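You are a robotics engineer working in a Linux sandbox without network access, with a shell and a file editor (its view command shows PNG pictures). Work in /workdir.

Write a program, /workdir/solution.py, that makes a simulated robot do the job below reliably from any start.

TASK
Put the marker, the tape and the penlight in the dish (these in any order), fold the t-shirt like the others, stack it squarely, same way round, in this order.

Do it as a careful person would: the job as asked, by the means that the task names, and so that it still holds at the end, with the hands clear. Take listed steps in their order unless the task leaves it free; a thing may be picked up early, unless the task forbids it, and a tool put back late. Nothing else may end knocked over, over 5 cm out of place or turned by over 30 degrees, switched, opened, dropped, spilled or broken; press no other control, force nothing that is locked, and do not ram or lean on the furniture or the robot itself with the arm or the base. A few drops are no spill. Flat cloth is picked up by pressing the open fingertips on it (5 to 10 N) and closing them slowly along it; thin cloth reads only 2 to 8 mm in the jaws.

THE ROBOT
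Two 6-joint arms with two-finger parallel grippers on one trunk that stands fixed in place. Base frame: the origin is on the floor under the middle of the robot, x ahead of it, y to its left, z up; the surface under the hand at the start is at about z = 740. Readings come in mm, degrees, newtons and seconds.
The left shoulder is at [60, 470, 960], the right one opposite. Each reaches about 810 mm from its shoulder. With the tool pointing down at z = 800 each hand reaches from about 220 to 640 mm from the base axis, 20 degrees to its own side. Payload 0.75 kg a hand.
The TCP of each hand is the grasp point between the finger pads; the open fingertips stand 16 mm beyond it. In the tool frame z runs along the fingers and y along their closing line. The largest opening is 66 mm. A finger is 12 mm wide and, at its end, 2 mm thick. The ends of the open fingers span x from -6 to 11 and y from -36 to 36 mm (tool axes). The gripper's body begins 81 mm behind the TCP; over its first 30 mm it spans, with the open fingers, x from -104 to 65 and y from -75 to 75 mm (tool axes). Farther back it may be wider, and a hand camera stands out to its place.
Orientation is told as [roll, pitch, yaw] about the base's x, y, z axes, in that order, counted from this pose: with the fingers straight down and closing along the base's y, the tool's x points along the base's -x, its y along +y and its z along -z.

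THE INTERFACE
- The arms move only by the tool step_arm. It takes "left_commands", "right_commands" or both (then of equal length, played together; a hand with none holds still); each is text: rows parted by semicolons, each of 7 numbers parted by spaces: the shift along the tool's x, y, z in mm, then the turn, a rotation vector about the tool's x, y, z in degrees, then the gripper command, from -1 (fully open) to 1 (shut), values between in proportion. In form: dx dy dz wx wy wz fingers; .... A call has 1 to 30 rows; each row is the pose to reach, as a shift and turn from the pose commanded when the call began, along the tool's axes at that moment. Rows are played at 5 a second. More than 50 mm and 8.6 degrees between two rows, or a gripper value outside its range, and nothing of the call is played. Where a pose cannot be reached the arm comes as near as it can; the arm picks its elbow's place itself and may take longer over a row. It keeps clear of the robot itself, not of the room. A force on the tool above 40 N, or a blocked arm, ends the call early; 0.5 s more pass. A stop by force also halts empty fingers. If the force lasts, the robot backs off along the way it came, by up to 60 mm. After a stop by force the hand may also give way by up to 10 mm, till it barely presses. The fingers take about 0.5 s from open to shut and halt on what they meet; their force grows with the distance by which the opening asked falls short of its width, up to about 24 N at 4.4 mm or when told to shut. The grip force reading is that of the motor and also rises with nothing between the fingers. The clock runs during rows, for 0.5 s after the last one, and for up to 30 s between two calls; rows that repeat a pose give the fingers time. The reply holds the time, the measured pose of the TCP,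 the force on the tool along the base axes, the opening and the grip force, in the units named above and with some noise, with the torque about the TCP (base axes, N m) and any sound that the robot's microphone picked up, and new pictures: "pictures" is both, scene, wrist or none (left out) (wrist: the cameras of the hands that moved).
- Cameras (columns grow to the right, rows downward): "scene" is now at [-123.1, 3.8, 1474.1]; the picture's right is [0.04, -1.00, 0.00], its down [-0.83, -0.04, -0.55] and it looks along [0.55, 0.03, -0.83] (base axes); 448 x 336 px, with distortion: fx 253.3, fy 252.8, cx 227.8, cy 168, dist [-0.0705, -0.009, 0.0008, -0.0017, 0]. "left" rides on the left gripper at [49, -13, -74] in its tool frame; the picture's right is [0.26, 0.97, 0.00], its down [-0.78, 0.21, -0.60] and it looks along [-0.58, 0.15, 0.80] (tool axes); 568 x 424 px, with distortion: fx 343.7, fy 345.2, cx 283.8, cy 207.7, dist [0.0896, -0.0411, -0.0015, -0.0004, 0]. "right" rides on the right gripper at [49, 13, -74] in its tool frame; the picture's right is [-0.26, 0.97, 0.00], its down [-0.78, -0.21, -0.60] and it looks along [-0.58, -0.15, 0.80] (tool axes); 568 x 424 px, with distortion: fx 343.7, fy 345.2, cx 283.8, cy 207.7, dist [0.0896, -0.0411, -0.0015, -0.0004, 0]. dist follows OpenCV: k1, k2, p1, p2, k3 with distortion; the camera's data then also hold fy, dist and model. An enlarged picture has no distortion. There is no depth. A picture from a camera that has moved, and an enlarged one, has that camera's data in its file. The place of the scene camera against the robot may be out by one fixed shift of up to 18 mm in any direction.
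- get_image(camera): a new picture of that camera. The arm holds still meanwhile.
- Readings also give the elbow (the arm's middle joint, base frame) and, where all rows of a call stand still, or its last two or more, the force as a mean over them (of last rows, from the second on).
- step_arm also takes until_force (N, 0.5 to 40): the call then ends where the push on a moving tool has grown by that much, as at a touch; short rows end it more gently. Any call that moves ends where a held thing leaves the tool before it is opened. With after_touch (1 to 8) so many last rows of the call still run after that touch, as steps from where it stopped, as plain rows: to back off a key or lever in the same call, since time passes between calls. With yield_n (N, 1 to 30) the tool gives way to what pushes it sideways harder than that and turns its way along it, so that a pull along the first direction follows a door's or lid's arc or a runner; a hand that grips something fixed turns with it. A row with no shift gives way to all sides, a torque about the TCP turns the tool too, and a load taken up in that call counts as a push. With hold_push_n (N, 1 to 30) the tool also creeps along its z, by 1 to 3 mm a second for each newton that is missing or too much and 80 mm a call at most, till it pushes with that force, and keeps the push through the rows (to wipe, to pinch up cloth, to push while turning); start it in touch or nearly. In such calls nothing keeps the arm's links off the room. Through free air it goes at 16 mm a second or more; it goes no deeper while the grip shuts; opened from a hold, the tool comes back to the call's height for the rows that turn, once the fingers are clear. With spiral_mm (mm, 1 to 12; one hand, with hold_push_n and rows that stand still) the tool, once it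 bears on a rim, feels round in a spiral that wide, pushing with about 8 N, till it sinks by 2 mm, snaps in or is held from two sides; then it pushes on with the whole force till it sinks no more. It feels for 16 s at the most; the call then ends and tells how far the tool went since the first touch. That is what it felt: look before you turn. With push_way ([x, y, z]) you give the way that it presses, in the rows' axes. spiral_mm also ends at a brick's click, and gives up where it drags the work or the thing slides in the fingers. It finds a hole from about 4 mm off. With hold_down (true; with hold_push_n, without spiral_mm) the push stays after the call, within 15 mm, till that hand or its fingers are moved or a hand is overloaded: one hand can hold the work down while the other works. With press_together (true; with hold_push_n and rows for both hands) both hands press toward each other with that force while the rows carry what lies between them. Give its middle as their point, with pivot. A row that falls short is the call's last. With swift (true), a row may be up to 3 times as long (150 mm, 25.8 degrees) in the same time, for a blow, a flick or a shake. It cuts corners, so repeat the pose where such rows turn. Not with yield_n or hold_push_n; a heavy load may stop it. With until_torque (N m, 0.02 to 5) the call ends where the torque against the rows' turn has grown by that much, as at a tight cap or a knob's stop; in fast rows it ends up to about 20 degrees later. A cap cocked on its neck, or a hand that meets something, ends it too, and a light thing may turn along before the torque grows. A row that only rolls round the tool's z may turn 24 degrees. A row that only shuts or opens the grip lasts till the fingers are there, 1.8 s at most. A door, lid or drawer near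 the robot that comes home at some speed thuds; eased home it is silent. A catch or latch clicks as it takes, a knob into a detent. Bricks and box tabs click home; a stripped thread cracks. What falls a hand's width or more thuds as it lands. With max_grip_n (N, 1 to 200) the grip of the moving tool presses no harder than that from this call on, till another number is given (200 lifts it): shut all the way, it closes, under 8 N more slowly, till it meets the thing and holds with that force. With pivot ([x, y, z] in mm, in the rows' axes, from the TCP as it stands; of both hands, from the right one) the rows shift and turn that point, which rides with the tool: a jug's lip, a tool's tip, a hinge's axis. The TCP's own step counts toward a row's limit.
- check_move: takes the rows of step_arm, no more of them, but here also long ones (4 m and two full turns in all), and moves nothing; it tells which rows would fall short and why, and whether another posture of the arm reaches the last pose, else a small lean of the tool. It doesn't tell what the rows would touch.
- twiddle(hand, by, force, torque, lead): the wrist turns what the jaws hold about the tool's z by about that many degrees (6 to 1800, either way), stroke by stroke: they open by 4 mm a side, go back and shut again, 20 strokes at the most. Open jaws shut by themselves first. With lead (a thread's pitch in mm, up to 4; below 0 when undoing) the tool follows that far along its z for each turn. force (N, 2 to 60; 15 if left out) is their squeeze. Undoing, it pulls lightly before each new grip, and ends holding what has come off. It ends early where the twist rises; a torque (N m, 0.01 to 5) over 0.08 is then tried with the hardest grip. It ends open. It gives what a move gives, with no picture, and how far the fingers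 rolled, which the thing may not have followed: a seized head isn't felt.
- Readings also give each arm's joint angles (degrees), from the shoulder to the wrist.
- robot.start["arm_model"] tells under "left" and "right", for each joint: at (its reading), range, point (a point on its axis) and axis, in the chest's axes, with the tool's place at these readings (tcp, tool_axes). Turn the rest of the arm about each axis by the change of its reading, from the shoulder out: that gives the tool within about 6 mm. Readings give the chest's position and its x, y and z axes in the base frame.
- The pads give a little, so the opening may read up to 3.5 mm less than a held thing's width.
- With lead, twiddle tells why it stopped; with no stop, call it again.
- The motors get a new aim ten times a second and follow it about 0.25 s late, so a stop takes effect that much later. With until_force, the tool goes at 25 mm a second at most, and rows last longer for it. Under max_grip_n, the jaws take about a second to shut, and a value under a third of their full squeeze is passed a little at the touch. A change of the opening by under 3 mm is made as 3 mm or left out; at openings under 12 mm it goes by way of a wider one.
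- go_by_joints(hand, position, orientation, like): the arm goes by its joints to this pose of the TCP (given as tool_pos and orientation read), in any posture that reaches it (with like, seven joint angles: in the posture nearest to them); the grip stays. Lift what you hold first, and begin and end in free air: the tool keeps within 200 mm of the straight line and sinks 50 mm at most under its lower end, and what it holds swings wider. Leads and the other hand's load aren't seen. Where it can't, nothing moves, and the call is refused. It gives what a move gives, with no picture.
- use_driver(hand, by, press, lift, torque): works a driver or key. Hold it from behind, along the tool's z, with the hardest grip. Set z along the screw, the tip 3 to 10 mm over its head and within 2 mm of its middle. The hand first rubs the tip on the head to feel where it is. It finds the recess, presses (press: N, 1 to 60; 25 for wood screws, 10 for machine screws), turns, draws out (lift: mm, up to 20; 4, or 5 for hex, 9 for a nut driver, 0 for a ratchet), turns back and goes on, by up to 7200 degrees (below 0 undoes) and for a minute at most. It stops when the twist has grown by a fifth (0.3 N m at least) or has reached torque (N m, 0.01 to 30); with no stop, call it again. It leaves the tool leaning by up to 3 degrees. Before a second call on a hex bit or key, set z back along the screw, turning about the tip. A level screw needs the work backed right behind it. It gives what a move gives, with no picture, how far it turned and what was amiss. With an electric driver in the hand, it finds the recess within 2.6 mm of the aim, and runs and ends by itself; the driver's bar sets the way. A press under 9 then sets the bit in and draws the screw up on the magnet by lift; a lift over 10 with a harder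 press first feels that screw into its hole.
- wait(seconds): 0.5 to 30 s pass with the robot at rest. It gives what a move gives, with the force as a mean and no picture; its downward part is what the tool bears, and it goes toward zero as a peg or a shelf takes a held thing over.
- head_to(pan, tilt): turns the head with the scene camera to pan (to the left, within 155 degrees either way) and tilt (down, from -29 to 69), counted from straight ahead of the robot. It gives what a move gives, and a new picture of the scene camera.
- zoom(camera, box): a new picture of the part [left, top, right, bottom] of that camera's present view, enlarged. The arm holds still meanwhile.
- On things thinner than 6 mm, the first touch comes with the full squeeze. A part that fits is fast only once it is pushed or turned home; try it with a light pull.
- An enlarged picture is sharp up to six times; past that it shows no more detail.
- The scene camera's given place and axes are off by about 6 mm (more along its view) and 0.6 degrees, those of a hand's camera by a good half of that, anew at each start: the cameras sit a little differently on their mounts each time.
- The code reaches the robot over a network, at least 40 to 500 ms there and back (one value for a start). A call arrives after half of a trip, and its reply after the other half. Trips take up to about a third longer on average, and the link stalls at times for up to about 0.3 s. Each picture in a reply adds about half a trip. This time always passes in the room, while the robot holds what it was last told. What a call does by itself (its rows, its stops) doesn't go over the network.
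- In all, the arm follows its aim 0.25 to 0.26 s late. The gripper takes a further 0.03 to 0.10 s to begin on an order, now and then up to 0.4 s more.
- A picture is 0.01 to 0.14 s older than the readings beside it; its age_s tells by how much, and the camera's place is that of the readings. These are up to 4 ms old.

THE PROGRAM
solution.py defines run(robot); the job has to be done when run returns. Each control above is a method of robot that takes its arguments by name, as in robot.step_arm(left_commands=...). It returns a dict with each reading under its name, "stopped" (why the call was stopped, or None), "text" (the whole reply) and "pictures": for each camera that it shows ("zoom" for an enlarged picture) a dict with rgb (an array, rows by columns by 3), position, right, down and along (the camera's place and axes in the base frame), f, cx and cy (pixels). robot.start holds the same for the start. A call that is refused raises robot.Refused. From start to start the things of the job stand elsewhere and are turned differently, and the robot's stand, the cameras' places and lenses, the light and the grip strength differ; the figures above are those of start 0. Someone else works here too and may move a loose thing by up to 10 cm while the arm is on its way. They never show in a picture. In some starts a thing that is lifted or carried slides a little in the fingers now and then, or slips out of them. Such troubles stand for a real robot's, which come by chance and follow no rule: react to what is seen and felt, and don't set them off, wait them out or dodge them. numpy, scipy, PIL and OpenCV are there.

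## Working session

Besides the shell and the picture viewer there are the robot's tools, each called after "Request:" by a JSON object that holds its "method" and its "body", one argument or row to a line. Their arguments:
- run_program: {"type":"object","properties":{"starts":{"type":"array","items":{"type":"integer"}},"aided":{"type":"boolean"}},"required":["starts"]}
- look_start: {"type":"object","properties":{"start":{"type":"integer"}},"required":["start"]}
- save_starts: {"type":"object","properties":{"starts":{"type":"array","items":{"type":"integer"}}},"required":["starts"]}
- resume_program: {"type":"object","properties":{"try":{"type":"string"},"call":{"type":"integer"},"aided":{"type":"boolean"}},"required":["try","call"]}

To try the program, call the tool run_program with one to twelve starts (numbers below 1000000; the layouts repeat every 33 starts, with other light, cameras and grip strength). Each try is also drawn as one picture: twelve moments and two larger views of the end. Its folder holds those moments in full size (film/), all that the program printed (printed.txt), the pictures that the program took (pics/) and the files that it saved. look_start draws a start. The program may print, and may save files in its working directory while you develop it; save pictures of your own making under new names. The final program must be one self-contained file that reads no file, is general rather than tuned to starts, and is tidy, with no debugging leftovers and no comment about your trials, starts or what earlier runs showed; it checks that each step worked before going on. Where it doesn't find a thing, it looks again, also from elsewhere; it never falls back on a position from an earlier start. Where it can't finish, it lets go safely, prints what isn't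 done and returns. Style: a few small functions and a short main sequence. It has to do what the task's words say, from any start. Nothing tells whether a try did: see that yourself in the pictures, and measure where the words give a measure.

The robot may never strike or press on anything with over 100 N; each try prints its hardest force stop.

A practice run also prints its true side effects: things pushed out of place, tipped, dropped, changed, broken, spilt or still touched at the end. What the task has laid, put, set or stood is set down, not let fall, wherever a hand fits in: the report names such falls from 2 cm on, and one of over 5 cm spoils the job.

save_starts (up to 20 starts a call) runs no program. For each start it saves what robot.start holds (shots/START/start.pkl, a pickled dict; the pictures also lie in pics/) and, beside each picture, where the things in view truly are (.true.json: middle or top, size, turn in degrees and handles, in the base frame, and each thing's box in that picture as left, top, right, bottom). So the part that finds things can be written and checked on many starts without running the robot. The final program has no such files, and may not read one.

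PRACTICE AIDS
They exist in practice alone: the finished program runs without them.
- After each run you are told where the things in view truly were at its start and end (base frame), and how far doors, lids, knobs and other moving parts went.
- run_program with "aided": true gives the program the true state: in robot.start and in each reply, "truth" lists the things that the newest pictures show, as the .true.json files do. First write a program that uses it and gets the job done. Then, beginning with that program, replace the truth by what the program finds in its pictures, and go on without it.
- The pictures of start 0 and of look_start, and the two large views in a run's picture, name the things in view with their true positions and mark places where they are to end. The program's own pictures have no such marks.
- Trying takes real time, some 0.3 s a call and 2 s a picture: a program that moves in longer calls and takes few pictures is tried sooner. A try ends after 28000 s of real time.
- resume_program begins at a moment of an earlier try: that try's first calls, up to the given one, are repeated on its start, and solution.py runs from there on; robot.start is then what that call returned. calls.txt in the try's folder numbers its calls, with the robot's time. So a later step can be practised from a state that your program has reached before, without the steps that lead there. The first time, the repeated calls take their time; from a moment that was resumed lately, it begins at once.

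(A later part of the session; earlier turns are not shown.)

View /workdir/dev/out/b.png

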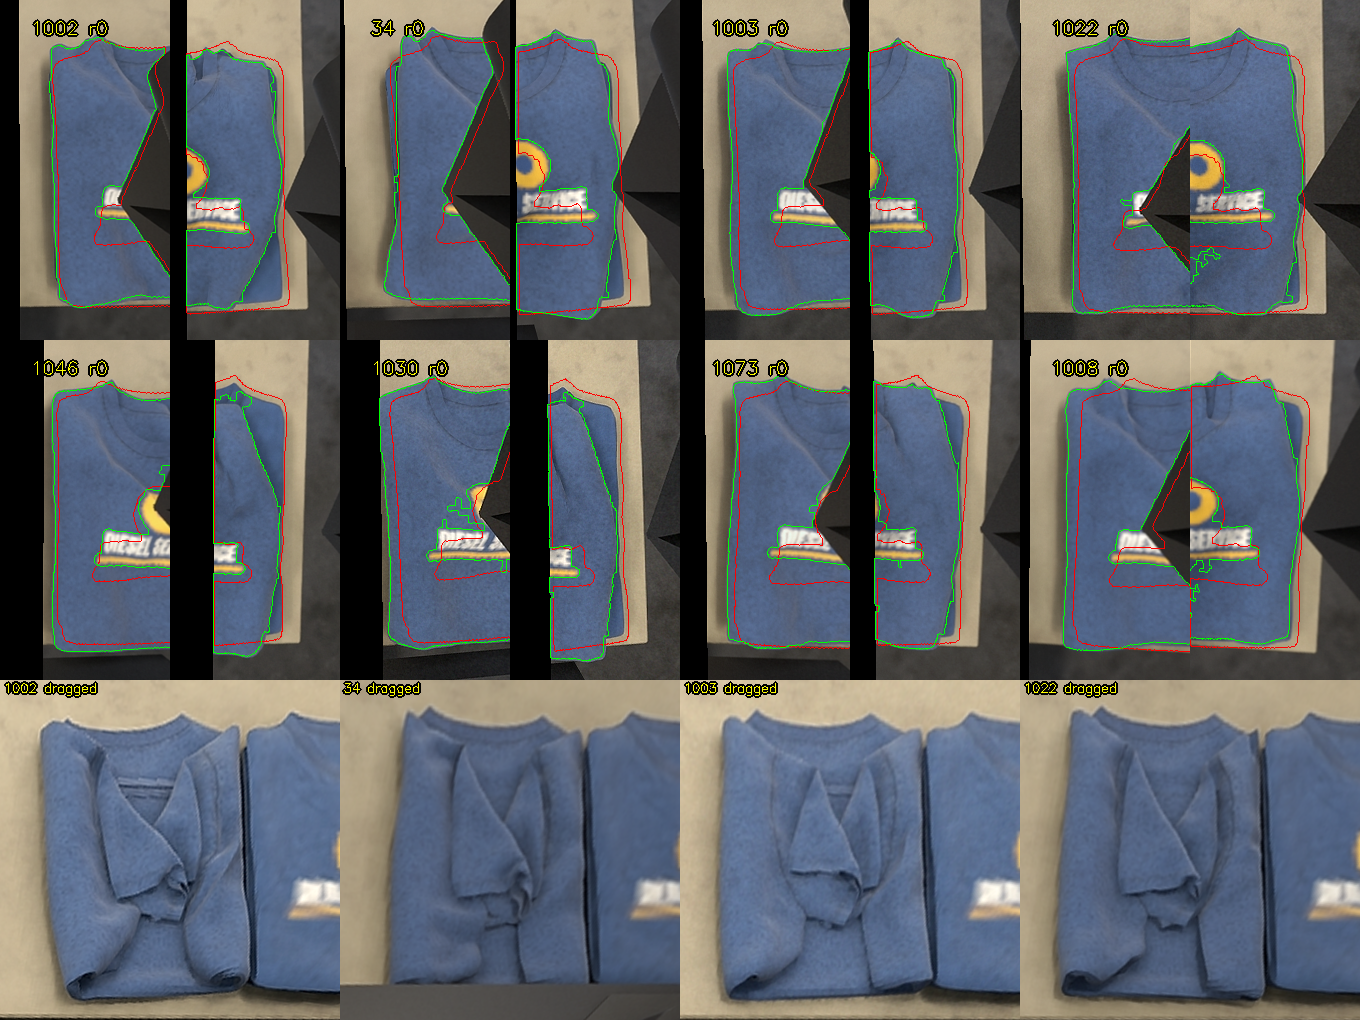

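```bash
cd /workdir/dev; ls; wc -l src/*; cat src/a_base.py
```

```text
a1.py
a2.py
a3.py
a4.py
a5.py
a6.py
a7.py
a8.py
build.sh
col.py
cp.py
d1.py
e1.py
e2.py
e3.py
e4.py
e5.py
e6.py
fin.py
ids.py
jaw.py
jaw2.py
jaw3.py
lib0.py
lp.py
mkids.py
mock.py
mont.py
out
p1.py
p2.py
p3.py
p4.py
p5.py
p6.py
ps.py
pw.py
rel.py
row.py
seq.py
sm.sh
src
src_014
src_015
src_016
src_017
src_018
src_019
src_020
src_021
src_022
src_024
src_030
st.py
t1.py
tn.py
var.py
viz.py
wv.py
  415 src/a_base.py
  309 src/b_items.py
  497 src/c_cloth.py
   25 src/d_main.py
   17 src/dev_head.py
 1263 total
"""Puts the marker, the tape and the penlight in the dish, folds the t-shirt and stacks it.

The dish is slid aside while the job lasts, to make room for the t-shirt, which lies face down. Both
hands fold its hem up to the chest, and each folds one side in. The folded t-shirt is drawn up to the
pile and turned over onto it like a page, which leaves it face up with the collar on the far side;
then its corners are pulled onto the pile's. Lengths are in mm, angles in degrees.
"""
import math
import re
from collections import namedtuple
from contextlib import contextmanager

import cv2
import numpy as np
from scipy.optimize import least_squares
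from scipy.spatial.transform import Rotation

TABLE = 740.0
SIDE = {'left': 1, 'right': -1}
DOWN = np.diag([-1.0, 1.0, -1.0])      # tool axes with the fingers straight down
TIP = np.array([2.5, 0.0, 16.0])       # middle of the fingertips in the tool frame
TIP_EDGE = np.array([6.0, 0.0, 0.0])   # from there to the corner that the head sees
OPEN, SHUT = 66.0, 0.0
EMPTY = 0.7                            # the most that the jaws read when shut on nothing
ARM_LENGTH = 585.0                     # from the shoulder to the wrist, nearly stretched
TRUNK_CLEARANCE = 262.0                # nearer than this x the hand has to lean back

TABLE_COLOUR = np.array([1.09, 1.0, 0.84])
# Hue range (OpenCV) and least saturation; length, width and height.
COLOURS = {'dish': (-8, 5, 120), 'penlight': (7, 15, 120), 'marker': (18, 32, 125),
           'tape': (45, 85, 60), 'cloth': (98, 125, 48)}
SIZES = {'dish': (170, 140, 30), 'penlight': (96, 30, 19), 'marker': (127, 19, 20), 'tape': (57, 52, 26)}
# Places in the dish, along it and across it: where a thing is lowered, and where it is slid to then.
SLOTS = {'penlight': ((-12, 24), (-32, 38)), 'tape': ((38, -14), (54, 6)), 'marker': ((-4, -39), (-4, -42))}

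Thing = namedtuple('Thing', 'centre yaw height', defaults=[0])
Hold = namedtuple('Hold', 'along height')      # of the fingertips, from the middle of a thing's underside


class Failed(Exception):
    """A step could not be done."""


# ---------------------------------------------------------------- geometry

def heading(angle):
    return np.array([math.cos(math.radians(angle)), math.sin(math.radians(angle))])


def bearing(vector):
    return math.degrees(math.atan2(vector[1], vector[0]))


def nearest_turn(angle, wanted, period=180):
    return (angle - wanted + period / 2) % period - period / 2 + wanted


def at(xy, z):
    return np.array([xy[0], xy[1], z], float)


def leaned(axes, lean, toward):
    """The tool tilted so that its fingers point by `lean` toward the bearing `toward`."""
    return Rotation.from_rotvec(lean * at(heading(toward - 90), 0), degrees=True).as_matrix() @ axes


def turned(axes, yaw):
    return Rotation.from_euler('z', yaw, degrees=True).as_matrix() @ axes


def tool(yaw, lean=0, toward=0):
    """Tool axes with the fingers closing across the bearing `yaw`."""
    return leaned(turned(DOWN, yaw), lean, toward)


def shoulder(hand):
    return np.array([60.0, 470.0 * SIDE[hand], 960.0])


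def outward(hand, point):
    return bearing(point[:2] - shoulder(hand)[:2])


def stretch(hand, tip, axes):
    return np.linalg.norm(tip - 208 * axes[:, 2] - shoulder(hand))


def reaching(hand, tip, axes, toward=None):
    """The axes, tilted outward no more than it takes to reach the point."""
    toward = outward(hand, tip) if toward is None else toward
    for lean in range(80):
        if stretch(hand, tip, leaned(axes, lean, toward)) <= ARM_LENGTH:
            return leaned(axes, lean, toward)
    return leaned(axes, 45, toward)


def level(hand, tip, yaw):
    """Axes that close across `yaw` and reach the point with the two fingertips at nearly one height."""
    yaw = nearest_turn(yaw, outward(hand, tip))
    back = np.clip((TRUNK_CLEARANCE + 20 - tip[0]) * 0.3, 0, 18)
    return reaching(hand, tip, tool(yaw, back, 180), yaw + bearing(heading(outward(hand, tip) - yaw) * (1, 0.1)))


def turn_between(hand, begin, end):
    """The rotation vector from one way point to the next that doesn't lead the wrist into its stop."""
    turn = Rotation.from_matrix(begin[1].T @ end[1]).as_rotvec()
    angle = np.linalg.norm(turn)
    halfway = begin[1] @ Rotation.from_rotvec(turn / 2).as_matrix()
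    if angle > 2 and halfway[:2, 0] @ heading(outward(hand, (begin[0] + end[0]) / 2)) > 0:
        return turn * (1 - 2 * math.pi / angle)
    return turn


def lowest(axes, opening):
    """How far the lowest corner of the fingertips stands under their middle."""
    return 8.5 * abs(axes[2, 0]) + (opening / 2 + 2) * abs(axes[2, 1])


class Frame:
    """A t-shirt's axes on the table: d runs from the neck to the hem, w to the left."""

    def __init__(self, neck, yaw):
        self.neck, self.yaw = np.array(neck, float), yaw
        self.up, self.left = heading(yaw), heading(yaw + 90)

    def __call__(self, d, w, z=TABLE):
        return at(self.neck - d * self.up + w * self.left, z)

    def measure(self, points):
        offset = np.asarray(points)[..., :2] - self.neck
        return -offset @ self.up, offset @ self.left


# ---------------------------------------------------------------- arms

class Arms:
    """Moves the fingertips through way points (tip, axes, opening); None keeps a value."""

    def __init__(self, robot):
        self.robot, self.reply = robot, robot.start
        self.aim = {hand: (self.tip(hand), self.axes(hand), OPEN) for hand in SIDE}

    def axes(self, hand):
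        return Rotation.from_euler('xyz', self.reply[hand + '_orientation'], degrees=True).as_matrix() @ DOWN

    def tip(self, hand):
        return np.array(self.reply[hand + '_tool_pos']) + self.axes(hand) @ TIP

    def width(self, hand):
        return self.reply[hand + '_width']

    def plan(self, ways, step):
        """Rows that lead through the way points, as many for one hand as for the other."""
        poses = {hand: [self.aim[hand]] for hand in ways}
        for goals in zip(*ways.values()):
            legs = {}
            for hand, goal in zip(ways, goals):
                begin = poses[hand][-1]
                end = [b if g is None else g for b, g in zip(begin, (*goal, None, None))]
                legs[hand] = begin, end, turn_between(hand, begin, end)
            count = math.ceil(max(max(np.linalg.norm(end[0] - begin[0]) / step, np.linalg.norm(turn) / 0.14, 1)
                                  for begin, end, turn in legs.values()) - 1e-6)
            for hand, (begin, end, turn) in legs.items():
                poses[hand] += [(begin[0] + f * (end[0] - begin[0]),
                                 begin[1] @ Rotation.from_rotvec(f * turn).as_matrix(),
                                 begin[2] + f * (end[2] - begin[2])) for f in np.linspace(0, 1, count + 1)[1:]]
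        return {hand: rows[1:] for hand, rows in poses.items()}

    def move(self, ways, step=47, hold=0):
        """Returns whether the way was played to its end; rows that fall short are passed over."""
        ways = {hand: rows + rows[-1:] * hold for hand, rows in self.plan(ways, step).items()}
        for _ in range(10):
            poses = self.plan(ways, step)
            played = self.play({hand: rows[:21] for hand, rows in poses.items()})
            ways = {hand: rows[played:] for hand, rows in poses.items() if rows[played:]}
            if self.reply['stopped'] or not ways:
                break
        return not self.reply['stopped'] and not ways

    def play(self, poses, **options):
        """Sends one call and returns how many of its rows were played: it ends at a row that falls short."""
        commands = {}
        for hand, rows in poses.items():
            tip0, axes0, _ = self.aim[hand]
            commands[hand + '_commands'] = '; '.join(' '.join('%.3f' % value for value in (
                *(axes0.T @ (tip - axes @ TIP - tip0) + TIP),
                *Rotation.from_matrix(axes0.T @ axes).as_rotvec(degrees=True),
                1 - 2 * opening / OPEN)) for tip, axes, opening in rows)
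        self.reply = self.robot.step_arm(**commands, **options)
        short = re.search(r'out of reach\D*(\d+)', self.reply['text'])
        played = int(short[1]) if short else len(rows)
        if self.reply['stopped'] or short: note('STOP', self.reply['t'], self.reply['stopped'], len(rows), [l[:250] for l in self.reply['text'].split('\n') if 'out of reach' in l], {h: (np.round(poses[h][played - 1][0]), np.round(self.tip(h) - poses[h][played - 1][0])) for h in poses})  # dev
        for hand, rows in poses.items():
            tip, axes, opening = rows[played - 1]
            if self.reply['stopped'] or (short and np.linalg.norm(self.tip(hand) - tip) > 12):
                tip, axes = self.tip(hand), self.axes(hand)
            self.aim[hand] = tip, axes, opening
        return played

    def approach(self, tips, step=14):
        """Goes the rest of the way from where the soft joints have really got to."""
        return self.move({hand: [(self.aim[hand][0] + tip - self.tip(hand),)] for hand, tip in tips.items()}, step, 1)

    def settle(self, hand, tip):
        """Comes down to a point until it is met, each time from above, so that the joints stick alike."""
        for _ in range(3):
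            error = tip - self.tip(hand)
            if np.linalg.norm(error) < 2.5:
                break
            self.move({hand: [(self.aim[hand][0] + error + (0, 0, 25),), (self.aim[hand][0] + error,)]}, 14, 1)

    def lower(self, hand, tip):
        """Lets the hand down to a point. Returns how far above it the hand stays."""
        self.approach({hand: tip})
        for _ in range(2):
            above = self.tip(hand)[2] - tip[2]
            if above > 2:
                self.move({hand: [(self.aim[hand][0] - (0, 0, min(above, 6)),)]}, hold=2)
        return self.tip(hand)[2] - tip[2]

    def shift(self, hands, *offsets, step=47):
        return self.move({hand: [(self.aim[hand][0] + offset,) for offset in offsets] for hand in hands}, step)

    def feel(self, offsets, force):
        """Moves the hands slowly by their offsets until the push on one has grown by `force`."""
        ways = {hand: [(self.aim[hand][0] + offset,)] for hand, offset in offsets.items()}
        self.play(self.plan(ways, 5), until_force=force)

    def grip(self, hands, opening):
        return self.move({hand: [(None, None, opening)] for hand in hands}, hold=1)

    def rise(self, hands, *offsets):
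        """Like shift, but the empty hands tilt outward where they would come near full stretch."""
        return self.move({hand: [(self.aim[hand][0] + offset, reaching(hand, self.aim[hand][0] + offset, self.aim[hand][1]))
                                 for offset in offsets] for hand in hands})

    def park(self, hands=SIDE):
        """Raises the hands and takes them out of the head's view."""
        for _ in range(3):
            ways = {}
            for hand in hands:
                tip, axes, _ = self.aim[hand]
                above = at(tip + 0.08 * (shoulder(hand) - tip), max(tip[2], 900))
                ways[hand] = [(above, reaching(hand, above, axes)), (at((330, 660 * SIDE[hand]), 1070), tool(0))]
            if self.move(ways):
                return
        raise Failed('the hands could not be taken clear')

    def leave_off(self):
        """Lowers whatever the hands still hold until it touches, lets go and takes them clear."""
        for hand in SIDE:
            if self.aim[hand][2] == SHUT and self.width(hand) > EMPTY:
                self.move({hand: [(at(self.tip(hand), min(self.tip(hand)[2], TABLE + 90)),)]}, 20)
                self.feel({hand: (0, 0, TABLE + 8 - self.tip(hand)[2])}, 15)
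                self.grip([hand], min(self.width(hand) + 30, OPEN))
        self.park()


# ---------------------------------------------------------------- eyes

def project(picture, points):
    offset = np.asarray(points, float) - picture['position']
    depth = offset @ picture['along']
    return np.stack([picture['cx'] + picture['f'] * (offset @ picture['right']) / depth,
                     picture['cy'] + picture['f'] * (offset @ picture['down']) / depth], -1)


def on_plane(picture, pixels, z):
    slopes = (np.reshape(pixels, (-1, 2)) - [picture['cx'], picture['cy']]) / picture['f']
    rays = slopes @ np.array([picture['right'], picture['down']]) + picture['along']
    return (picture['position'] + rays * (z - picture['position'][2]) / rays[:, 2:])[:, :2].astype(np.float32)


def sampled(picture, points):
    """The picture's colours at a grid of points."""
    return cv2.remap(cv2.GaussianBlur(picture['rgb'], (0, 0), 1), project(picture, points).astype(np.float32), None, cv2.INTER_LINEAR)


def grid(xs, ys, z):
    x, y = np.meshgrid(xs, ys, indexing='ij')
    return np.dstack([x, y, np.full(x.shape, z)])


def white_balance(picture):
    """The gains that take a camera's colour cast out, judged by the bare table."""
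    rgb = sampled(picture, grid(np.arange(250, 850, 5.0), np.arange(-700, 700, 5.0), TABLE)).reshape(-1, 3) + 1.0
    table = rgb[(abs(rgb[:, 0] / rgb[:, 2] - 1.38) < 0.38) & (rgb[:, 1] > 95) & (rgb.max(1) < 250)]
    return TABLE_COLOUR / np.median(table / table[:, 1:2], axis=0) if len(table) > 150 else np.ones(3)


def corrected(picture, error):
    """The picture with its camera shifted by error[:3] and rotated by error[3:]."""
    turn = Rotation.from_rotvec(error[3:], degrees=True)
    return {**picture, 'position': picture['position'] + error[:3],
            **{axis: turn.apply(picture[axis]) for axis in ('right', 'down', 'along')}}


def patches(mask):
    """Outlines of a mask's patches, the largest first."""
    mask = cv2.morphologyEx(mask.astype(np.uint8), cv2.MORPH_OPEN, np.ones((3, 3), np.uint8))
    outlines = cv2.findContours(mask, cv2.RETR_EXTERNAL, cv2.CHAIN_APPROX_NONE)[0]
    return sorted((o for o in outlines if cv2.contourArea(o) > 30), key=cv2.contourArea, reverse=True)


def coloured(picture, name):
    hsv = cv2.cvtColor(cv2.GaussianBlur(picture['rgb'], (0, 0), 0.8), cv2.COLOR_RGB2HSV).astype(int)
    low, high, saturation = COLOURS[name]
    return patches(((hsv[..., 0] - low) % 180 <= high - low) & (hsv[..., 1] >= saturation) & (hsv[..., 2] > 40))


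def footprint(picture, outline, base, height):
    """What a block stands on: the overlap of its outline as cast on its bottom and on its top."""
    area, overlap = cv2.intersectConvexConvex(*(
        cv2.convexHull(on_plane(picture, outline, base + part * height)) for part in (0.12, 0.88)))
    if area < 150:
        return None
    centre, sides, yaw = cv2.minAreaRect(overlap)
    return Thing(np.array(centre), yaw if sides[0] >= sides[1] else yaw + 90, height), np.array(sorted(sides)[::-1])


def spot_thing(picture, name, base=TABLE, tolerance=1.0):
    """The patch or patches of the thing's colour that have its size, lying flat or else on its edge, if any."""
    length, width, height = SIZES[name]
    outlines = coloured(picture, name)
    outlines += [np.concatenate(outlines[:count]) for count in (2, 3) if count <= len(outlines)]
    for sides, tall in (((length, width), height), ((length, height), width)):
        slack = 9 + 0.12 * np.array(sides)
        prints = filter(None, (footprint(picture, outline, base, tall) for outline in outlines))
        misfit, thing = min(((max(abs(size - sides) / slack), thing) for thing, size in prints),
                            key=lambda pair: pair[0], default=(2, None))
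        if misfit < tolerance:
            return thing
        if name == 'dish':
            break
    return None


def spot_fingertip(picture, tip, axes):
    """The pixel where the dark, shut fingers end."""
    rgb = cv2.GaussianBlur(picture['rgb'], (0, 0), 1).astype(int)
    expected = project(picture, tip)
    along = expected - project(picture, tip - 30 * axes[:, 2])
    along /= np.linalg.norm(along)
    scale = picture['f'] / np.linalg.norm(tip - picture['position'])
    offset = (np.dstack(np.indices(rgb.shape[:2])[::-1]) - expected) / scale
    window = np.linalg.norm(offset, axis=2) < 45
    dark = (rgb.max(2) < 0.55 * np.percentile(rgb.max(2), 60)) & (np.ptp(rgb, axis=2) < 18)
    outlines = patches(dark & window)
    if not outlines:
        return None
    pixels = outlines[0][:, 0]
    return pixels[pixels @ along > (pixels @ along).max() - 2].mean(0)


class Eyes:
    """Enlarged pictures in true colours; the head camera's place is corrected against the fingertips."""

    def __init__(self, robot):
        self.robot, self.error = robot, np.zeros(6)
        self.view = robot.head_to(pan=-8, tilt=50)['pictures']['scene']
        self.gains = {camera: white_balance(picture) for camera, picture in {**robot.start['pictures'], 'scene': self.view}.items()}
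        note('gains', {c: np.round(g, 2) for c, g in self.gains.items()})  # dev

    def enlarged(self, camera, box):
        reply = self.robot.zoom(camera=camera, box=[int(edge) for edge in box])
        if 'truth' in reply and camera == 'scene': truths(reply)  # dev
        picture = reply['pictures']['zoom']
        return {**picture, 'rgb': np.clip(picture['rgb'] * self.gains[camera], 0, 255).astype(np.uint8)}

    def look(self, centre, radius):
        """A picture of what lies within `radius` (one number, or along x and y) of a point."""
        corners = [np.array(centre) + at(np.array([a, b]) * radius, 0) for a in (-1, 1) for b in (-1, 1)]
        pixels = project(self.view, corners)
        size = self.view['rgb'].shape[1::-1]
        box = [*np.clip(pixels.min(0), 0, size), *np.clip(pixels.max(0), 0, size)]
        self.last = corrected(self.enlarged('scene', box), self.error); return self.last  # dev
        return corrected(self.enlarged('scene', box), self.error)

    def from_hand(self, hand):
        height, width, _ = self.robot.start['pictures'][hand]['rgb'].shape
        return self.enlarged(hand, [0, 0, width, height])

    def calibrate(self, arms):
        sightings = []

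        def misses(error):
            return np.array([(project(corrected(picture, error), tip) - pixel) * 900 / picture['f']
                             for picture, tip, pixel in sightings])

        for places in (((520, 330, 805), (390, -580, 830)), ((510, 140, 815), (540, -290, 810)),
                       ((340, 80, 815), (330, -200, 815)), ((340, 300, 810), (440, -220, 815))):
            arms.move({hand: [(np.add(place, (0, 0, 40)), tool(0), SHUT), (np.array(place, float),)]
                       for hand, place in zip(SIDE, places)}, hold=1)
            for hand in SIDE:
                tip = arms.tip(hand) + arms.axes(hand) @ TIP_EDGE
                picture = self.look(tip, 70)
                pixel = spot_fingertip(picture, tip, arms.axes(hand))
                if pixel is not None:
                    sightings.append((picture, tip, pixel))
        if len(sightings) < 4:
            raise Failed('the head camera does not see the fingertips')
        self.error = least_squares(lambda e: np.r_[misses(e).ravel() / 2, e[:3] / 12, e[3:] / 0.5],
                                   np.zeros(6), loss='soft_l1').x
        note('calib', np.round(self.error, 1), np.round(misses(self.error)).tolist())  # dev
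        if np.median(np.linalg.norm(misses(self.error), axis=1)) > 8:
            raise Failed('the head camera and the arms disagree')

    def search(self, name, near=None):
        """Looks for a thing where it was last, then part by part over the table."""
        parts = [(x, y, TABLE) for y in (380, -330, 20, -620) for x in (370, 680)]
        for centre in ([at(near, TABLE)] if near is not None else []) + parts:
            thing = spot_thing(self.look(centre, (230, 260)), name)
            if thing:
                return thing
        return None
```

```bash
cd /workdir/dev; cat src/c_cloth.py
```

```text
# ---------------------------------------------------------------- the t-shirt: seeing and taking it

Pile = namedtuple('Pile', 'frame length width top')


def cloth_in(picture, z, pieces=1):
    """The outline of the largest piece or pieces of cloth in a picture."""
    outlines = coloured(picture, 'cloth')
    if not outlines:
        raise Failed('the t-shirt is nowhere to be seen')
    return on_plane(picture, np.concatenate(outlines[:pieces]), z)


def cloth_picture(eyes, centre, radius):
    """A picture of the cloth around a point, a wider one if none shows."""
    picture = eyes.look(at(centre, TABLE), radius)
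    return picture if coloured(picture, 'cloth') else eyes.look(at(centre, TABLE), np.multiply(radius, 1.7))


def cloth_outline(eyes, centre, radius):
    return cloth_in(cloth_picture(eyes, centre, radius), TABLE + 5)


def survey_pile(arms, eyes):
    """Feels for the pile's top and measures its edges. Its frame starts at the top shirt's neck."""
    arms.park()
    picture = cloth_picture(eyes, (440, -600), (270, 200))
    outline = cloth_in(picture, TABLE + 30)
    middle = (outline.min(0) + outline.max(0)) / 2
    arms.move({'right': [(at(middle, 900), tool(0), SHUT), (at(middle, 830),)]})
    arms.feel({'right': (0, 0, -85)}, 9)
    top = arms.tip('right')[2]
    note('pile top', top)  # dev
    arms.park(['right'])
    upper, lower = (cloth_in(picture, z) for z in (top - 6, (top + TABLE) / 2 + 2))
    rough = Frame(middle, 0)
    flank = np.array([rough(d, side_at(upper, rough, d, -1)) for d in range(-100, 101, 10)])
    yaw = math.degrees(math.atan(np.polyfit(flank[:, 0], flank[:, 1], 1)[0]))
    axes = Frame((0, 0), yaw)
    far, right = axes.measure(lower)[0].min(), np.median(axes.measure(flank)[1])
    near, left = axes.measure(lower)[0].max(), np.percentile(axes.measure(lower)[1], 90)
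    note('pile', np.round(axes(far, (left + right) / 2)[:2]), round(yaw, 1), np.round([near - far, left - right, top]))  # dev
    if not (300 < near - far < 420 and 230 < left - right < 330 and top < TABLE + 75 and abs(yaw) < 10):
        raise Failed('the pile could not be measured')
    return Pile(Frame(axes(far, (left + right) / 2)[:2], yaw), near - far, left - right, top)


def folding_place(pile):
    """The frame that the t-shirt is folded in: beside the pile, with room for a sleeve between them."""
    return Frame(pile.frame(-12, pile.width / 2 + 381)[:2], pile.frame.yaw)


def neck_of(outline, frame):
    """The middle between the two peaks of the neckline, which lie about the frame's middle line."""
    d, w = frame.measure(outline)
    first = np.argmin(np.where(abs(w) < 150, d, np.inf))
    second = np.argmin(np.where(abs(abs(w - w[first]) - 140) < 28, d, np.inf))
    return outline[[first, second]].mean(0)


def spread_shirt(eyes, centre):
    """The outline and the frame of the t-shirt while both sleeves are out."""
    outline = cloth_outline(eyes, centre, (340, 400))
    cuffs = outline[[np.argmax(outline[:, 1]), np.argmin(outline[:, 1])]]
    rough = Frame(cuffs.mean(0), bearing(cuffs[0] - cuffs[1]) - 90)
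    return outline, Frame(neck_of(outline, rough), rough.yaw)


def hem_middle(outline, frame):
    """(d, w) of the hem's middle; the trunk may hide one corner, so d is that of the lower one."""
    d, w = frame.measure(outline)
    corners = [np.argmax(d + w), np.argmax(d - w)]
    return d[corners].max(), w[corners].mean()


def farthest(values, across, line):
    """The largest of an outline's values where it crosses a line."""
    crossing = values[abs(across - line) < 12]
    if not len(crossing):
        raise Failed('an edge of the t-shirt is not where it should be')
    return crossing.max()


def hem_at(outline, frame, w):
    return farthest(*frame.measure(outline), w)


def side_at(outline, frame, d, side):
    along, w = frame.measure(outline)
    return side * farthest(side * w, along, d)


def press(arms, grips, surface):
    """Sets the open fingertips on the cloth; grips maps hands to (place, axes, opening)."""
    arms.move({hand: [(at(place, surface + 100), axes, opening), (at(place, surface + 40),)]
               for hand, (place, axes, opening) in grips.items()})
    arms.approach({hand: at(place, surface + 28) for hand, (place, _, _) in grips.items()})
    goals = {hand: at(place, surface - 2.5 + lowest(axes, opening)) for hand, (place, axes, opening) in grips.items()}
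    arms.approach(goals)
    for _ in range(2):
        light = [hand for hand in grips if arms.tip(hand)[2] - goals[hand][2] < 3]
        note(' press', {h: (np.round(arms.tip(h) - goals[h], 1).tolist(), arms.reply[h + '_force'][2]) for h in grips})  # dev
        if not light:
            break
        for hand in light:
            goals[hand][2] -= 3
        arms.shift(light, (0, 0, -3), (0, 0, -3))


def holds_cloth(arms, hands):
    return all(arms.width(hand) > EMPTY for hand in hands)


def pinch(arms, grips, surface=TABLE, slide=(0, 0)):
    """Pinches the cloth up, sliding meanwhile. Returns whether every hand holds it; if not, all let go."""
    press(arms, grips, surface)
    if np.any(slide):
        arms.move({hand: [(arms.aim[hand][0] + at(slide, 0), None, 12), (None, None, SHUT)] for hand in grips}, 9, 1)
    else:
        arms.grip(grips, SHUT)
    if holds_cloth(arms, grips):
        arms.shift(grips, (0, 0, 16), (0, 0, 16))
    note(' pinch', {h: arms.width(h) for h in grips}, 't', arms.reply['t'])  # dev
    if holds_cloth(arms, grips):
        return True
    let_go(arms, grips, np.zeros(2))
    return False


def let_go(arms, hands, away, opening=36):
    arms.grip(hands, opening)
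    arms.rise(hands, at(12 * away, 25), at(10 * away, 80))


def persist(what, attempt, *arguments):
    if not any(attempt(*arguments) for _ in range(4)):
        raise Failed(what + ' failed four times')


# ---------------------------------------------------------------- the t-shirt: folding it

HEM_SPREAD = 195                            # of each hand from the middle of the hem
CUFF = 225                                  # d of a sleeve's end
FOLD_LINES = {'right': 139, 'left': 109}    # the left side grows and the right one shrinks in turning over


def free_hem(arms, places, yaw, brink, allowance=0):
    """Pushes the hem away where it is too near the trunk or the table's brink for a grip. Returns whether it was."""
    goal = max(TRUNK_CLEARANCE + 37, brink + 62)
    near = {hand: place for hand, place in places.items() if place[0] < goal - 17 - allowance}
    if near:
        press(arms, {hand: ((max(x, brink), y), tool(yaw, 18, 180), 40) for hand, (x, y, _) in near.items()}, TABLE)
        arms.move({hand: [(arms.aim[hand][0] + (goal - place[0], 0, 0),)] for hand, place in near.items()}, 15, 1)
        arms.shift(near, (0, 0, 70))
    return bool(near)


def take_hem(arms, eyes, shirt, brink):
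    """Takes the hem by its edge with both hands, one finger of each beside it and one on it."""
    arms.move({hand: [(at((400, 360 * side), 960), tool(-90 * side))] for hand, side in SIDE.items()})
    outline = cloth_outline(eyes, (480, -30), (300, 400))
    state('freed', eyes)  # dev
    _, middle = hem_middle(outline, shirt)
    lines = {hand: middle + side * HEM_SPREAD for hand, side in SIDE.items()}
    places = {hand: shirt(hem_at(outline, shirt, w) - 14, w) for hand, w in lines.items()}
    note(' hem', round(middle), {h: np.round(g) for h, g in places.items()}, joints(arms))  # dev
    if free_hem(arms, places, shirt.yaw, brink, allowance=34):
        return False
    return pinch(arms, {hand: (places[hand], tool(-90 * side), 44) for hand, side in SIDE.items()})


def carry_hem(arms, table, spread, stations, step=40):
    """Leads both hands through stations (d, height, lean toward the neck) of the table's frame."""
    ways = {hand: [] for hand in SIDE}
    for d, height, lean in stations:
        for hand, side in SIDE.items():
            tip = table(d, side * spread, TABLE + height)
            ways[hand].append((tip, reaching(hand, tip, tool(table.yaw - 90 * side, lean, table.yaw))))
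    if not (arms.move(ways, step) and holds_cloth(arms, SIDE)):
        raise Failed('the hem slipped from the fingers')


def draw_smooth(arms, eyes, table):
    """Lifts the hem and draws the shirt by it until the neck is at the frame's origin.

    Returns the hands' spread and how far the neck has stayed short."""
    spread = np.linalg.norm(arms.tip('left') - arms.tip('right')) / 2 - 2
    begin = np.mean([table.measure(arms.tip(hand))[0] for hand in SIDE])
    back, height = 430, 330
    carry_hem(arms, table, spread, [(begin, 100, 0), (begin + 30, 220, 5), (back, height, 10)])
    spread += 19
    carry_hem(arms, table, spread, [(back, height, 10)])
    for _ in range(4):
        short = -table.measure(neck_of(cloth_outline(eyes, table(-10, 0), (130, 170)), table))[0]
        note(' neck', round(short), back, TRUTH.get('work t-shirt', {}).get('neck'))  # dev
        if short < 7:
            break
        back += short + 4
        carry_hem(arms, table, spread, [(back, height, 10)], 15)
    return spread, short


def fold_hem(arms, eyes, table, length):
    """Lays the hem over onto the chest, so that the shirt is as long as the pile. Returns the shirt's frame."""
    outline, shirt = spread_shirt(eyes, (520, -30))
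    state('init', eyes)  # dev
    hem, middle = hem_middle(outline, shirt)
    note(' shirt', np.round(shirt.neck), round(shirt.yaw, 1), round(hem), round(middle))  # dev
    brink = table(length + 12, 0)[0]
    free_hem(arms, {hand: shirt(hem - 20, middle + side * HEM_SPREAD) for hand, side in SIDE.items()}, shirt.yaw, brink)
    persist('taking the hem', take_hem, arms, eyes, shirt, brink)
    spread, short = draw_smooth(arms, eyes, table)
    land = 118 - short
    carry_hem(arms, table, spread, [(length + 15, length - 133, 0), (land + 140, 140, -20), (land + 30, 38, -35)])
    carry_hem(arms, table, spread, [(land, 32, -35)], 20)
    arms.approach({hand: table(land, side * spread, TABLE + 22) for hand, side in SIDE.items()})
    let_go(arms, SIDE, table.up)
    arms.park()
    outline, shirt = spread_shirt(eyes, table(150, 0))
    state('half', eyes); note(' shirt', np.round(shirt.neck), round(shirt.yaw, 1), 'length', round(hem_at(outline, shirt, 0)))  # dev
    if hem_at(outline, shirt, 0) > length + 70:
        raise Failed('the hem did not stay folded')
    return shirt


def take_cuff(arms, eyes, hand, shirt):
    """Pinches a sleeve near its end."""
    outline = cloth_outline(eyes, shirt(CUFF, SIDE[hand] * 200), (200, 210))
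    place = shirt(CUFF, side_at(outline, shirt, CUFF, SIDE[hand]) - SIDE[hand] * 24)
    return pinch(arms, {hand: (place, level(hand, place, shirt.yaw), 36)})


def arch(begin, end, height, swerve=0):
    """Ten points of a bow from begin to end, which first swerves so far along x."""
    angles = np.linspace(0, math.pi, 11)[1:]
    parts = (1 - np.cos(angles)) / 2
    aside = np.interp(parts, [0, 0.25, 0.65], [0, swerve, 0])
    return [at(begin + part * (end - begin) + (x, 0, 0), begin[2] + (end[2] - begin[2]) * a / math.pi + height * math.sin(a))
            for a, part, x in zip(angles, parts, aside)]


def side_fold(eyes, shirt, side):
    """How far from the shirt's middle a side's fold lies; the arm may hide a part of it."""
    picture = eyes.look(shirt(170, 110 * side), (220, 130))
    keep('sidefold', picture)  # dev
    d, w = shirt.measure(cloth_in(picture, TABLE + 5, pieces=3))
    return np.percentile([(side * w)[(abs(d - line) < 12) & (abs(w) < 210)].max(initial=0) for line in range(50, 330, 20)], 75)


def fold_side(arms, eyes, hand, shirt):
    """Folds a side in by its sleeve, and draws that on until the fold lies on its line."""
    side, line = SIDE[hand], FOLD_LINES[hand]
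    persist('taking the %s sleeve' % hand, take_cuff, arms, eyes, hand, shirt)
    d, w = shirt.measure(arms.tip(hand))
    way = arch(shirt(d, w, TABLE + 12), shirt(d, side * (2 * line + 22) - w, TABLE + 28), 100)
    arms.move({hand: [(tip, reaching(hand, tip, tool(shirt.yaw))) for tip in way]}, 35, 1)
    for _ in range(3):
        if not holds_cloth(arms, [hand]):
            raise Failed('the %s sleeve slipped from the fingers' % hand)
        outside = side_fold(eyes, shirt, side) - line
        note(' flap', hand, round(line), round(outside, 1), np.round(shirt.measure(arms.tip(hand))))  # dev
        if outside < 3:
            break
        tip = arms.aim[hand][0] - at(side * min(2 * outside, 30) * shirt.left, 0)
        arms.move({hand: [(tip, reaching(hand, tip, tool(shirt.yaw)))]}, 15, 1)
    let_go(arms, [hand], -side * shirt.left)
    arms.park([hand])


def folded_width(outline, shirt):
    return np.mean([side_at(outline, shirt, d, 1) - side_at(outline, shirt, d, -1) for d in (120, 190, 260)])


def fold_shirt(arms, eyes, pile):
    """Folds the hem up and both sides in. Returns the shirt's frame."""
    shirt = fold_hem(arms, eyes, folding_place(pile), pile.length)
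    for hand in FOLD_LINES:
        fold_side(arms, eyes, hand, shirt)
    outline = cloth_outline(eyes, shirt(170, 0), (250, 260))
    if folded_width(outline, shirt) > pile.width + 40:
        raise Failed('the sides did not stay folded')
    return Frame(neck_of(outline, shirt), shirt.yaw)


# ---------------------------------------------------------------- the t-shirt: stacking it

DRAW_GRIP = 183     # d of the grip that draws the folded shirt without turning it
TURN_GRIP = 192     # of the grip that turns it over, from the shoulder
OVERLAP = 7         # of the shirt on the pile's edge before it is turned over
EDGE_ROOM = 22      # that a finger needs on the pile's top, beside the shirt


def left_fold(outline, shirt, pile):
    """How far the upper half of the shirt's left fold is from the pile."""
    fold = np.array([shirt(d, side_at(outline, shirt, d, 1)) for d in range(80, 340, 20)]); d, w = pile.frame.measure(fold)  # dev
    note(' fold', round(w.mean() - pile.width / 2), 'turned', round(-math.degrees(math.atan(np.polyfit(d, w, 1)[0])), 1), 'neck', np.round(shirt.neck), TRUTH.get('work t-shirt', {}).get('neck'))  # dev
    fold = [shirt(d, side_at(outline, shirt, d, 1)) for d in range(60, 220, 20)]
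    return pile.frame.measure(fold)[1].mean() - pile.width / 2


def take_fold(arms, eyes, shirt, d, side):
    """Takes a side of the folded shirt by its edge, one finger beside it and one on it."""
    outline = cloth_outline(eyes, shirt(170, 40 * side), (240, 200))
    place = shirt(d, side_at(outline, shirt, d, side) - side * 15)
    axes = reaching('right', place, tool(shirt.yaw, 20 * (side > 0), shirt.yaw - 90))
    return pinch(arms, {'right': (place, axes, 50)}, slide=-side * 15 * shirt.left)


def draw_to_pile(arms, eyes, shirt, pile):
    """Draws the folded shirt by its right edge until that lies on the pile's edge. Returns its new frame."""
    outline = cloth_outline(eyes, shirt(170, 0), (250, 260))
    goal = np.clip(folded_width(outline, shirt), 240, 262) - OVERLAP
    note(' packet', [round(side_at(outline, shirt, d, side)) for side in (1, -1) for d in (50, 190, 320)], round(goal))  # dev
    way = (goal - left_fold(outline, shirt, pile)) * pile.frame.left + (pile.frame.measure(shirt.neck)[0] + 8) * pile.frame.up
    state('flap', eyes)  # dev
    persist('taking the right fold', take_fold, arms, eyes, shirt, DRAW_GRIP, -1)
    length, start = np.linalg.norm(way), arms.tip('right')[:2]
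    along = way / length
    stations = [(20, 0), (length - 140, 0), (length - 70, 35), (length - 30, 35)]
    arms.move({'right': [(at(start + gone * along, pile.top + height),) for gone, height in stations]}, 25)
    shirt = Frame(shirt.neck + way, pile.frame.yaw)
    for _ in range(4):
        short = left_fold(cloth_outline(eyes, shirt(170, 60), (250, 260)), shirt, pile) - goal
        if short < 5 or not holds_cloth(arms, ['right']):
            break
        arms.shift(['right'], at(short * along, 0), step=15)
    arms.move({'right': [(at(arms.aim['right'][0], pile.top + 22),)]})
    let_go(arms, ['right'], -shirt.left)
    if short > 30:
        raise Failed('the t-shirt could not be drawn up to the pile')
    arms.move({'right': [(at((330, -700), 1000), tool(0))]})
    eyes.look(pile.frame(180, 140, 790), (230, 340)); state('dragged', eyes)  # dev
    return shirt


def turn_onto_pile(arms, eyes, shirt, pile):
    """Turns the folded shirt over its right edge onto the pile, with pauses for the cloth to follow."""
    corner = corners_of(cloth_outline(eyes, shirt(170, 60), (250, 220)), shirt, 1)[1]
    far = np.clip(shirt.measure(corner)[0], -15, 30)
    note(' corner', np.round(pile.frame.measure(corner)), round(far))  # dev
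    persist('taking the left fold', take_fold, arms, eyes, shirt, far + TURN_GRIP, 1)
    end = pile.frame(TURN_GRIP - 3, 36 - pile.width / 2, pile.top + 23)
    way = arch(at(arms.tip('right'), TABLE + 20), end, 45, swerve=25)
    leans = np.interp(range(1, 11), (0, 4, 10), (20, -25, -35))
    poses = [(tip, tool(shirt.yaw, lean, shirt.yaw - 90)) for tip, lean in zip(way, leans)]
    for part in (poses[:3], poses[3:5], poses[5:7], poses[7:]):
        if not (arms.move({'right': part}, 35, hold=1) and holds_cloth(arms, ['right'])):
            raise Failed('the left fold slipped from the fingers')
    arms.approach({'right': end})
    let_go(arms, ['right'], -shirt.left, 50)


def pile_from_above(arms, eyes, pile):
    """Pictures of the pile's right and left side by the right hand's camera, always from the same places."""
    pictures = {}
    arms.move({'right': [(at(arms.aim['right'][0], max(arms.aim['right'][0][2], 920)),),
                         (pile.frame(160, -15, 1080), tool(pile.frame.yaw - 75), SHUT)]})
    for side, w in ((-1, -15), (1, 186)):
        arms.move({'right': [(pile.frame(190, w, 1080),)]}, hold=2)
        pictures[side] = eyes.from_hand('right')
        keep('wpile%d' % (side > 0), pictures[side])  # dev
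    return pictures


def tint(picture):
    """Red against blue: over 1 on the table, under 0.78 on cloth, and lower on the pile than on the t-shirt."""
    rgb = cv2.GaussianBlur(picture['rgb'].astype(np.float32), (0, 0), 1.5) + 1
    return rgb[..., 0] / rgb[..., 2]


def patches_on(pile, picture, mask, z):
    """The outline of what a mask covers on the pile, though the fingers may cut it in two."""
    outlines = [on_plane(picture, outline, z) for outline in
                patches(cv2.morphologyEx(mask.astype(np.uint8), cv2.MORPH_OPEN, np.ones((7, 7), np.uint8)))]
    outlines = [outline for outline in outlines if cv2.contourArea(outline) > 6000
                and np.linalg.norm(outline.mean(0) - pile.frame(pile.length / 2, 0)[:2]) < 190]
    if not outlines:
        raise Failed("the hand's camera does not see the t-shirt on the pile")
    return np.concatenate(outlines)


def corners_of(outline, frame, side):
    """The near and the far corner on one side."""
    d, w = frame.measure(outline)
    return np.array([outline[reach > reach.max() - 5].mean(0) for reach in (side * w + d, side * w - d)])


def outlines_on_pile(bare, covered, pile, side):
    """One side of the pile and of the shirt on it, both shifted so that the pile's lies where it was surveyed."""
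    before, after = tint(bare), tint(covered)
    under = patches_on(pile, bare, before < 0.78, pile.top - 8)
    over = patches_on(pile, covered, (after < 0.78) & (after > np.median(before[before < 0.78]) + 0.03), pile.top + 17)
    surveyed = [pile.frame(d, side * pile.width / 2)[:2] for d in (pile.length + 4, 30)]
    shift = (surveyed - corners_of(under, pile.frame, side)).mean(0)
    return under + shift, over + shift


def inset(under, over, frame, d, side):
    """How far the shirt's edge lies inside the pile's."""
    return side * (side_at(under, frame, d, side) - side_at(over, frame, d, side))


def pinch_on_pile(arms, pile, place):
    """Takes the shirt's right edge with a light push, the outer finger on the pile."""
    opening, yaw = 48, pile.frame.yaw
    axes = reaching('right', at(place, pile.top), tool(yaw, 20, yaw + 90), yaw)
    low = pile.top + lowest(axes, opening)
    arms.move({'right': [(at(place, low + 110), axes, opening), (at(place, low + 42),)]})
    arms.approach({'right': at(place, low + 28)})
    arms.approach({'right': at(place, low + 3)})
    tip, slide = arms.aim['right'][0], at(10 * pile.frame.left, 0)
    z = arms.tip('right') - at(place, low)  # dev
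    arms.play({'right': [(tip + part * slide, axes, (1 - part) * opening) for part in [0] * 5 + [0.2, 0.4, 0.6, 0.8, 1, 1]]},
              hold_push_n=6)
    note(' ppinch', np.round(z), round(arms.tip('right')[2] - low), arms.reply['right_force'], arms.width('right'))  # dev
    return holds_cloth(arms, ['right'])


def pull_edge(arms, pile, edge, way):
    """Takes the shirt's right edge at a point, or after a miss a little farther in, and carries it along the way."""
    d, w = pile.frame.measure(edge)
    w = max(w, EDGE_ROOM - pile.width / 2)
    for inward in (16, 27):
        place = pile.frame(d, w + inward)[:2]
        if pinch_on_pile(arms, pile, place):
            arms.shift(['right'], (0, 0, 24), at(place + way - arms.tip('right')[:2], 24), step=12)
            note(' held', arms.width('right'))  # dev
            arms.approach({'right': at(place + way, pile.top + 14)})
            let_go(arms, ['right'], -pile.frame.left, 48)
            return
        arms.rise(['right'], (0, 0, 100))


def end_insets(under, over, frame, side):
    """How far the shirt's near and far end lie inside the pile's, on one side."""
    piles, shirts = (d[side * w > 45] for d, w in (frame.measure(outline) for outline in (under, over)))
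    if not len(shirts):
        raise Failed('the t-shirt does not cover the pile')
    return piles.max() - shirts.max(), shirts.min() - piles.min()


def edge_point(outline, pile, d):
    """The point of the shirt's right edge at d, or nearer the middle where the corner lies far inside."""
    along, w = pile.frame.measure(outline)
    return outline[np.argmin(abs(along - d) + 0.3 * w + 3 * np.maximum(w + pile.width / 2 - 60, 0))]


def corner_pulls(sides, pile, first):
    """Where to take the shirt's right edge and how to move it, so that its corners come onto the pile's.

    The far corner always gets a first pull, which takes out the crease that the turn leaves at the collar."""
    frame, (under, over) = pile.frame, sides[-1]
    near, far = end_insets(under, over, frame, -1)
    pulls = []
    for d, ahead, least in ((pile.length - 32 - np.clip(near, 4, 25), np.clip(-near - 2, -10, 15), 0),
                            (60, 8 + np.clip(far - 10, 0, 25), 18 * first)):
        edge = edge_point(over, pile, d)
        d, w = frame.measure(edge)
        right, left = w - side_at(under, frame, d, -1), inset(*sides[1], frame, d, 1)
        way = np.clip(right - np.clip((right + left) / 2, -8, 4), least, 50)
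        wanted = right > (0 if least else 16 if first else 20) or (left < -22 and right > 8)
        note(' pull' if wanted else ' keep', round(d), round(right), round(left), round(way), round(ahead))  # dev
        if wanted:
            pulls.append((edge, ahead * frame.up - way * frame.left))
    return pulls


def misfit(sides, pile):
    """The largest distance between an edge of the shirt and the pile's."""
    gaps = [inset(*sides[side], pile.frame, d, side) for side in sides for d in (70, pile.length / 2, pile.length - 45)]
    return np.abs([*gaps, *np.ravel([end_insets(*sides[side], pile.frame, side) for side in sides])]).max()


def square_corners(arms, eyes, pile, bare):
    """Pulls the corners that trailed in the turn out to the pile's."""
    for turn in range(4):
        covered = pile_from_above(arms, eyes, pile)
        sides = {side: outlines_on_pile(bare[side], covered[side], pile, side) for side in covered}
        for side, (under, over) in sides.items(): note(' side', side, 'insets', [round(inset(under, over, pile.frame, d, side)) for d in (70, 120, 190, 260, pile.length - 35)], 'near,far', np.round(end_insets(under, over, pile.frame, side)))  # dev
        pulls = corner_pulls(sides, pile, turn == 0) if turn < 3 else []
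        if not pulls:
            break
        for pull in pulls:
            pull_edge(arms, pile, *pull)
    arms.move({'right': [(at((330, -780), 1040), tool(0))]}); eyes.look(pile.frame(180, 0, 790), (230, 200)); state('end%d' % turn, eyes); note(' misfit', round(misfit(sides, pile)))  # dev
    if misfit(sides, pile) > 25:
        raise Failed("an edge of the t-shirt lies %.0f mm from the pile's" % misfit(sides, pile))


def stack_shirt(arms, eyes, shirt, pile):
    bare = pile_from_above(arms, eyes, pile)
    arms.park(['right'])
    shirt = draw_to_pile(arms, eyes, shirt, pile)
    turn_onto_pile(arms, eyes, shirt, pile)
    square_corners(arms, eyes, pile, bare)
```

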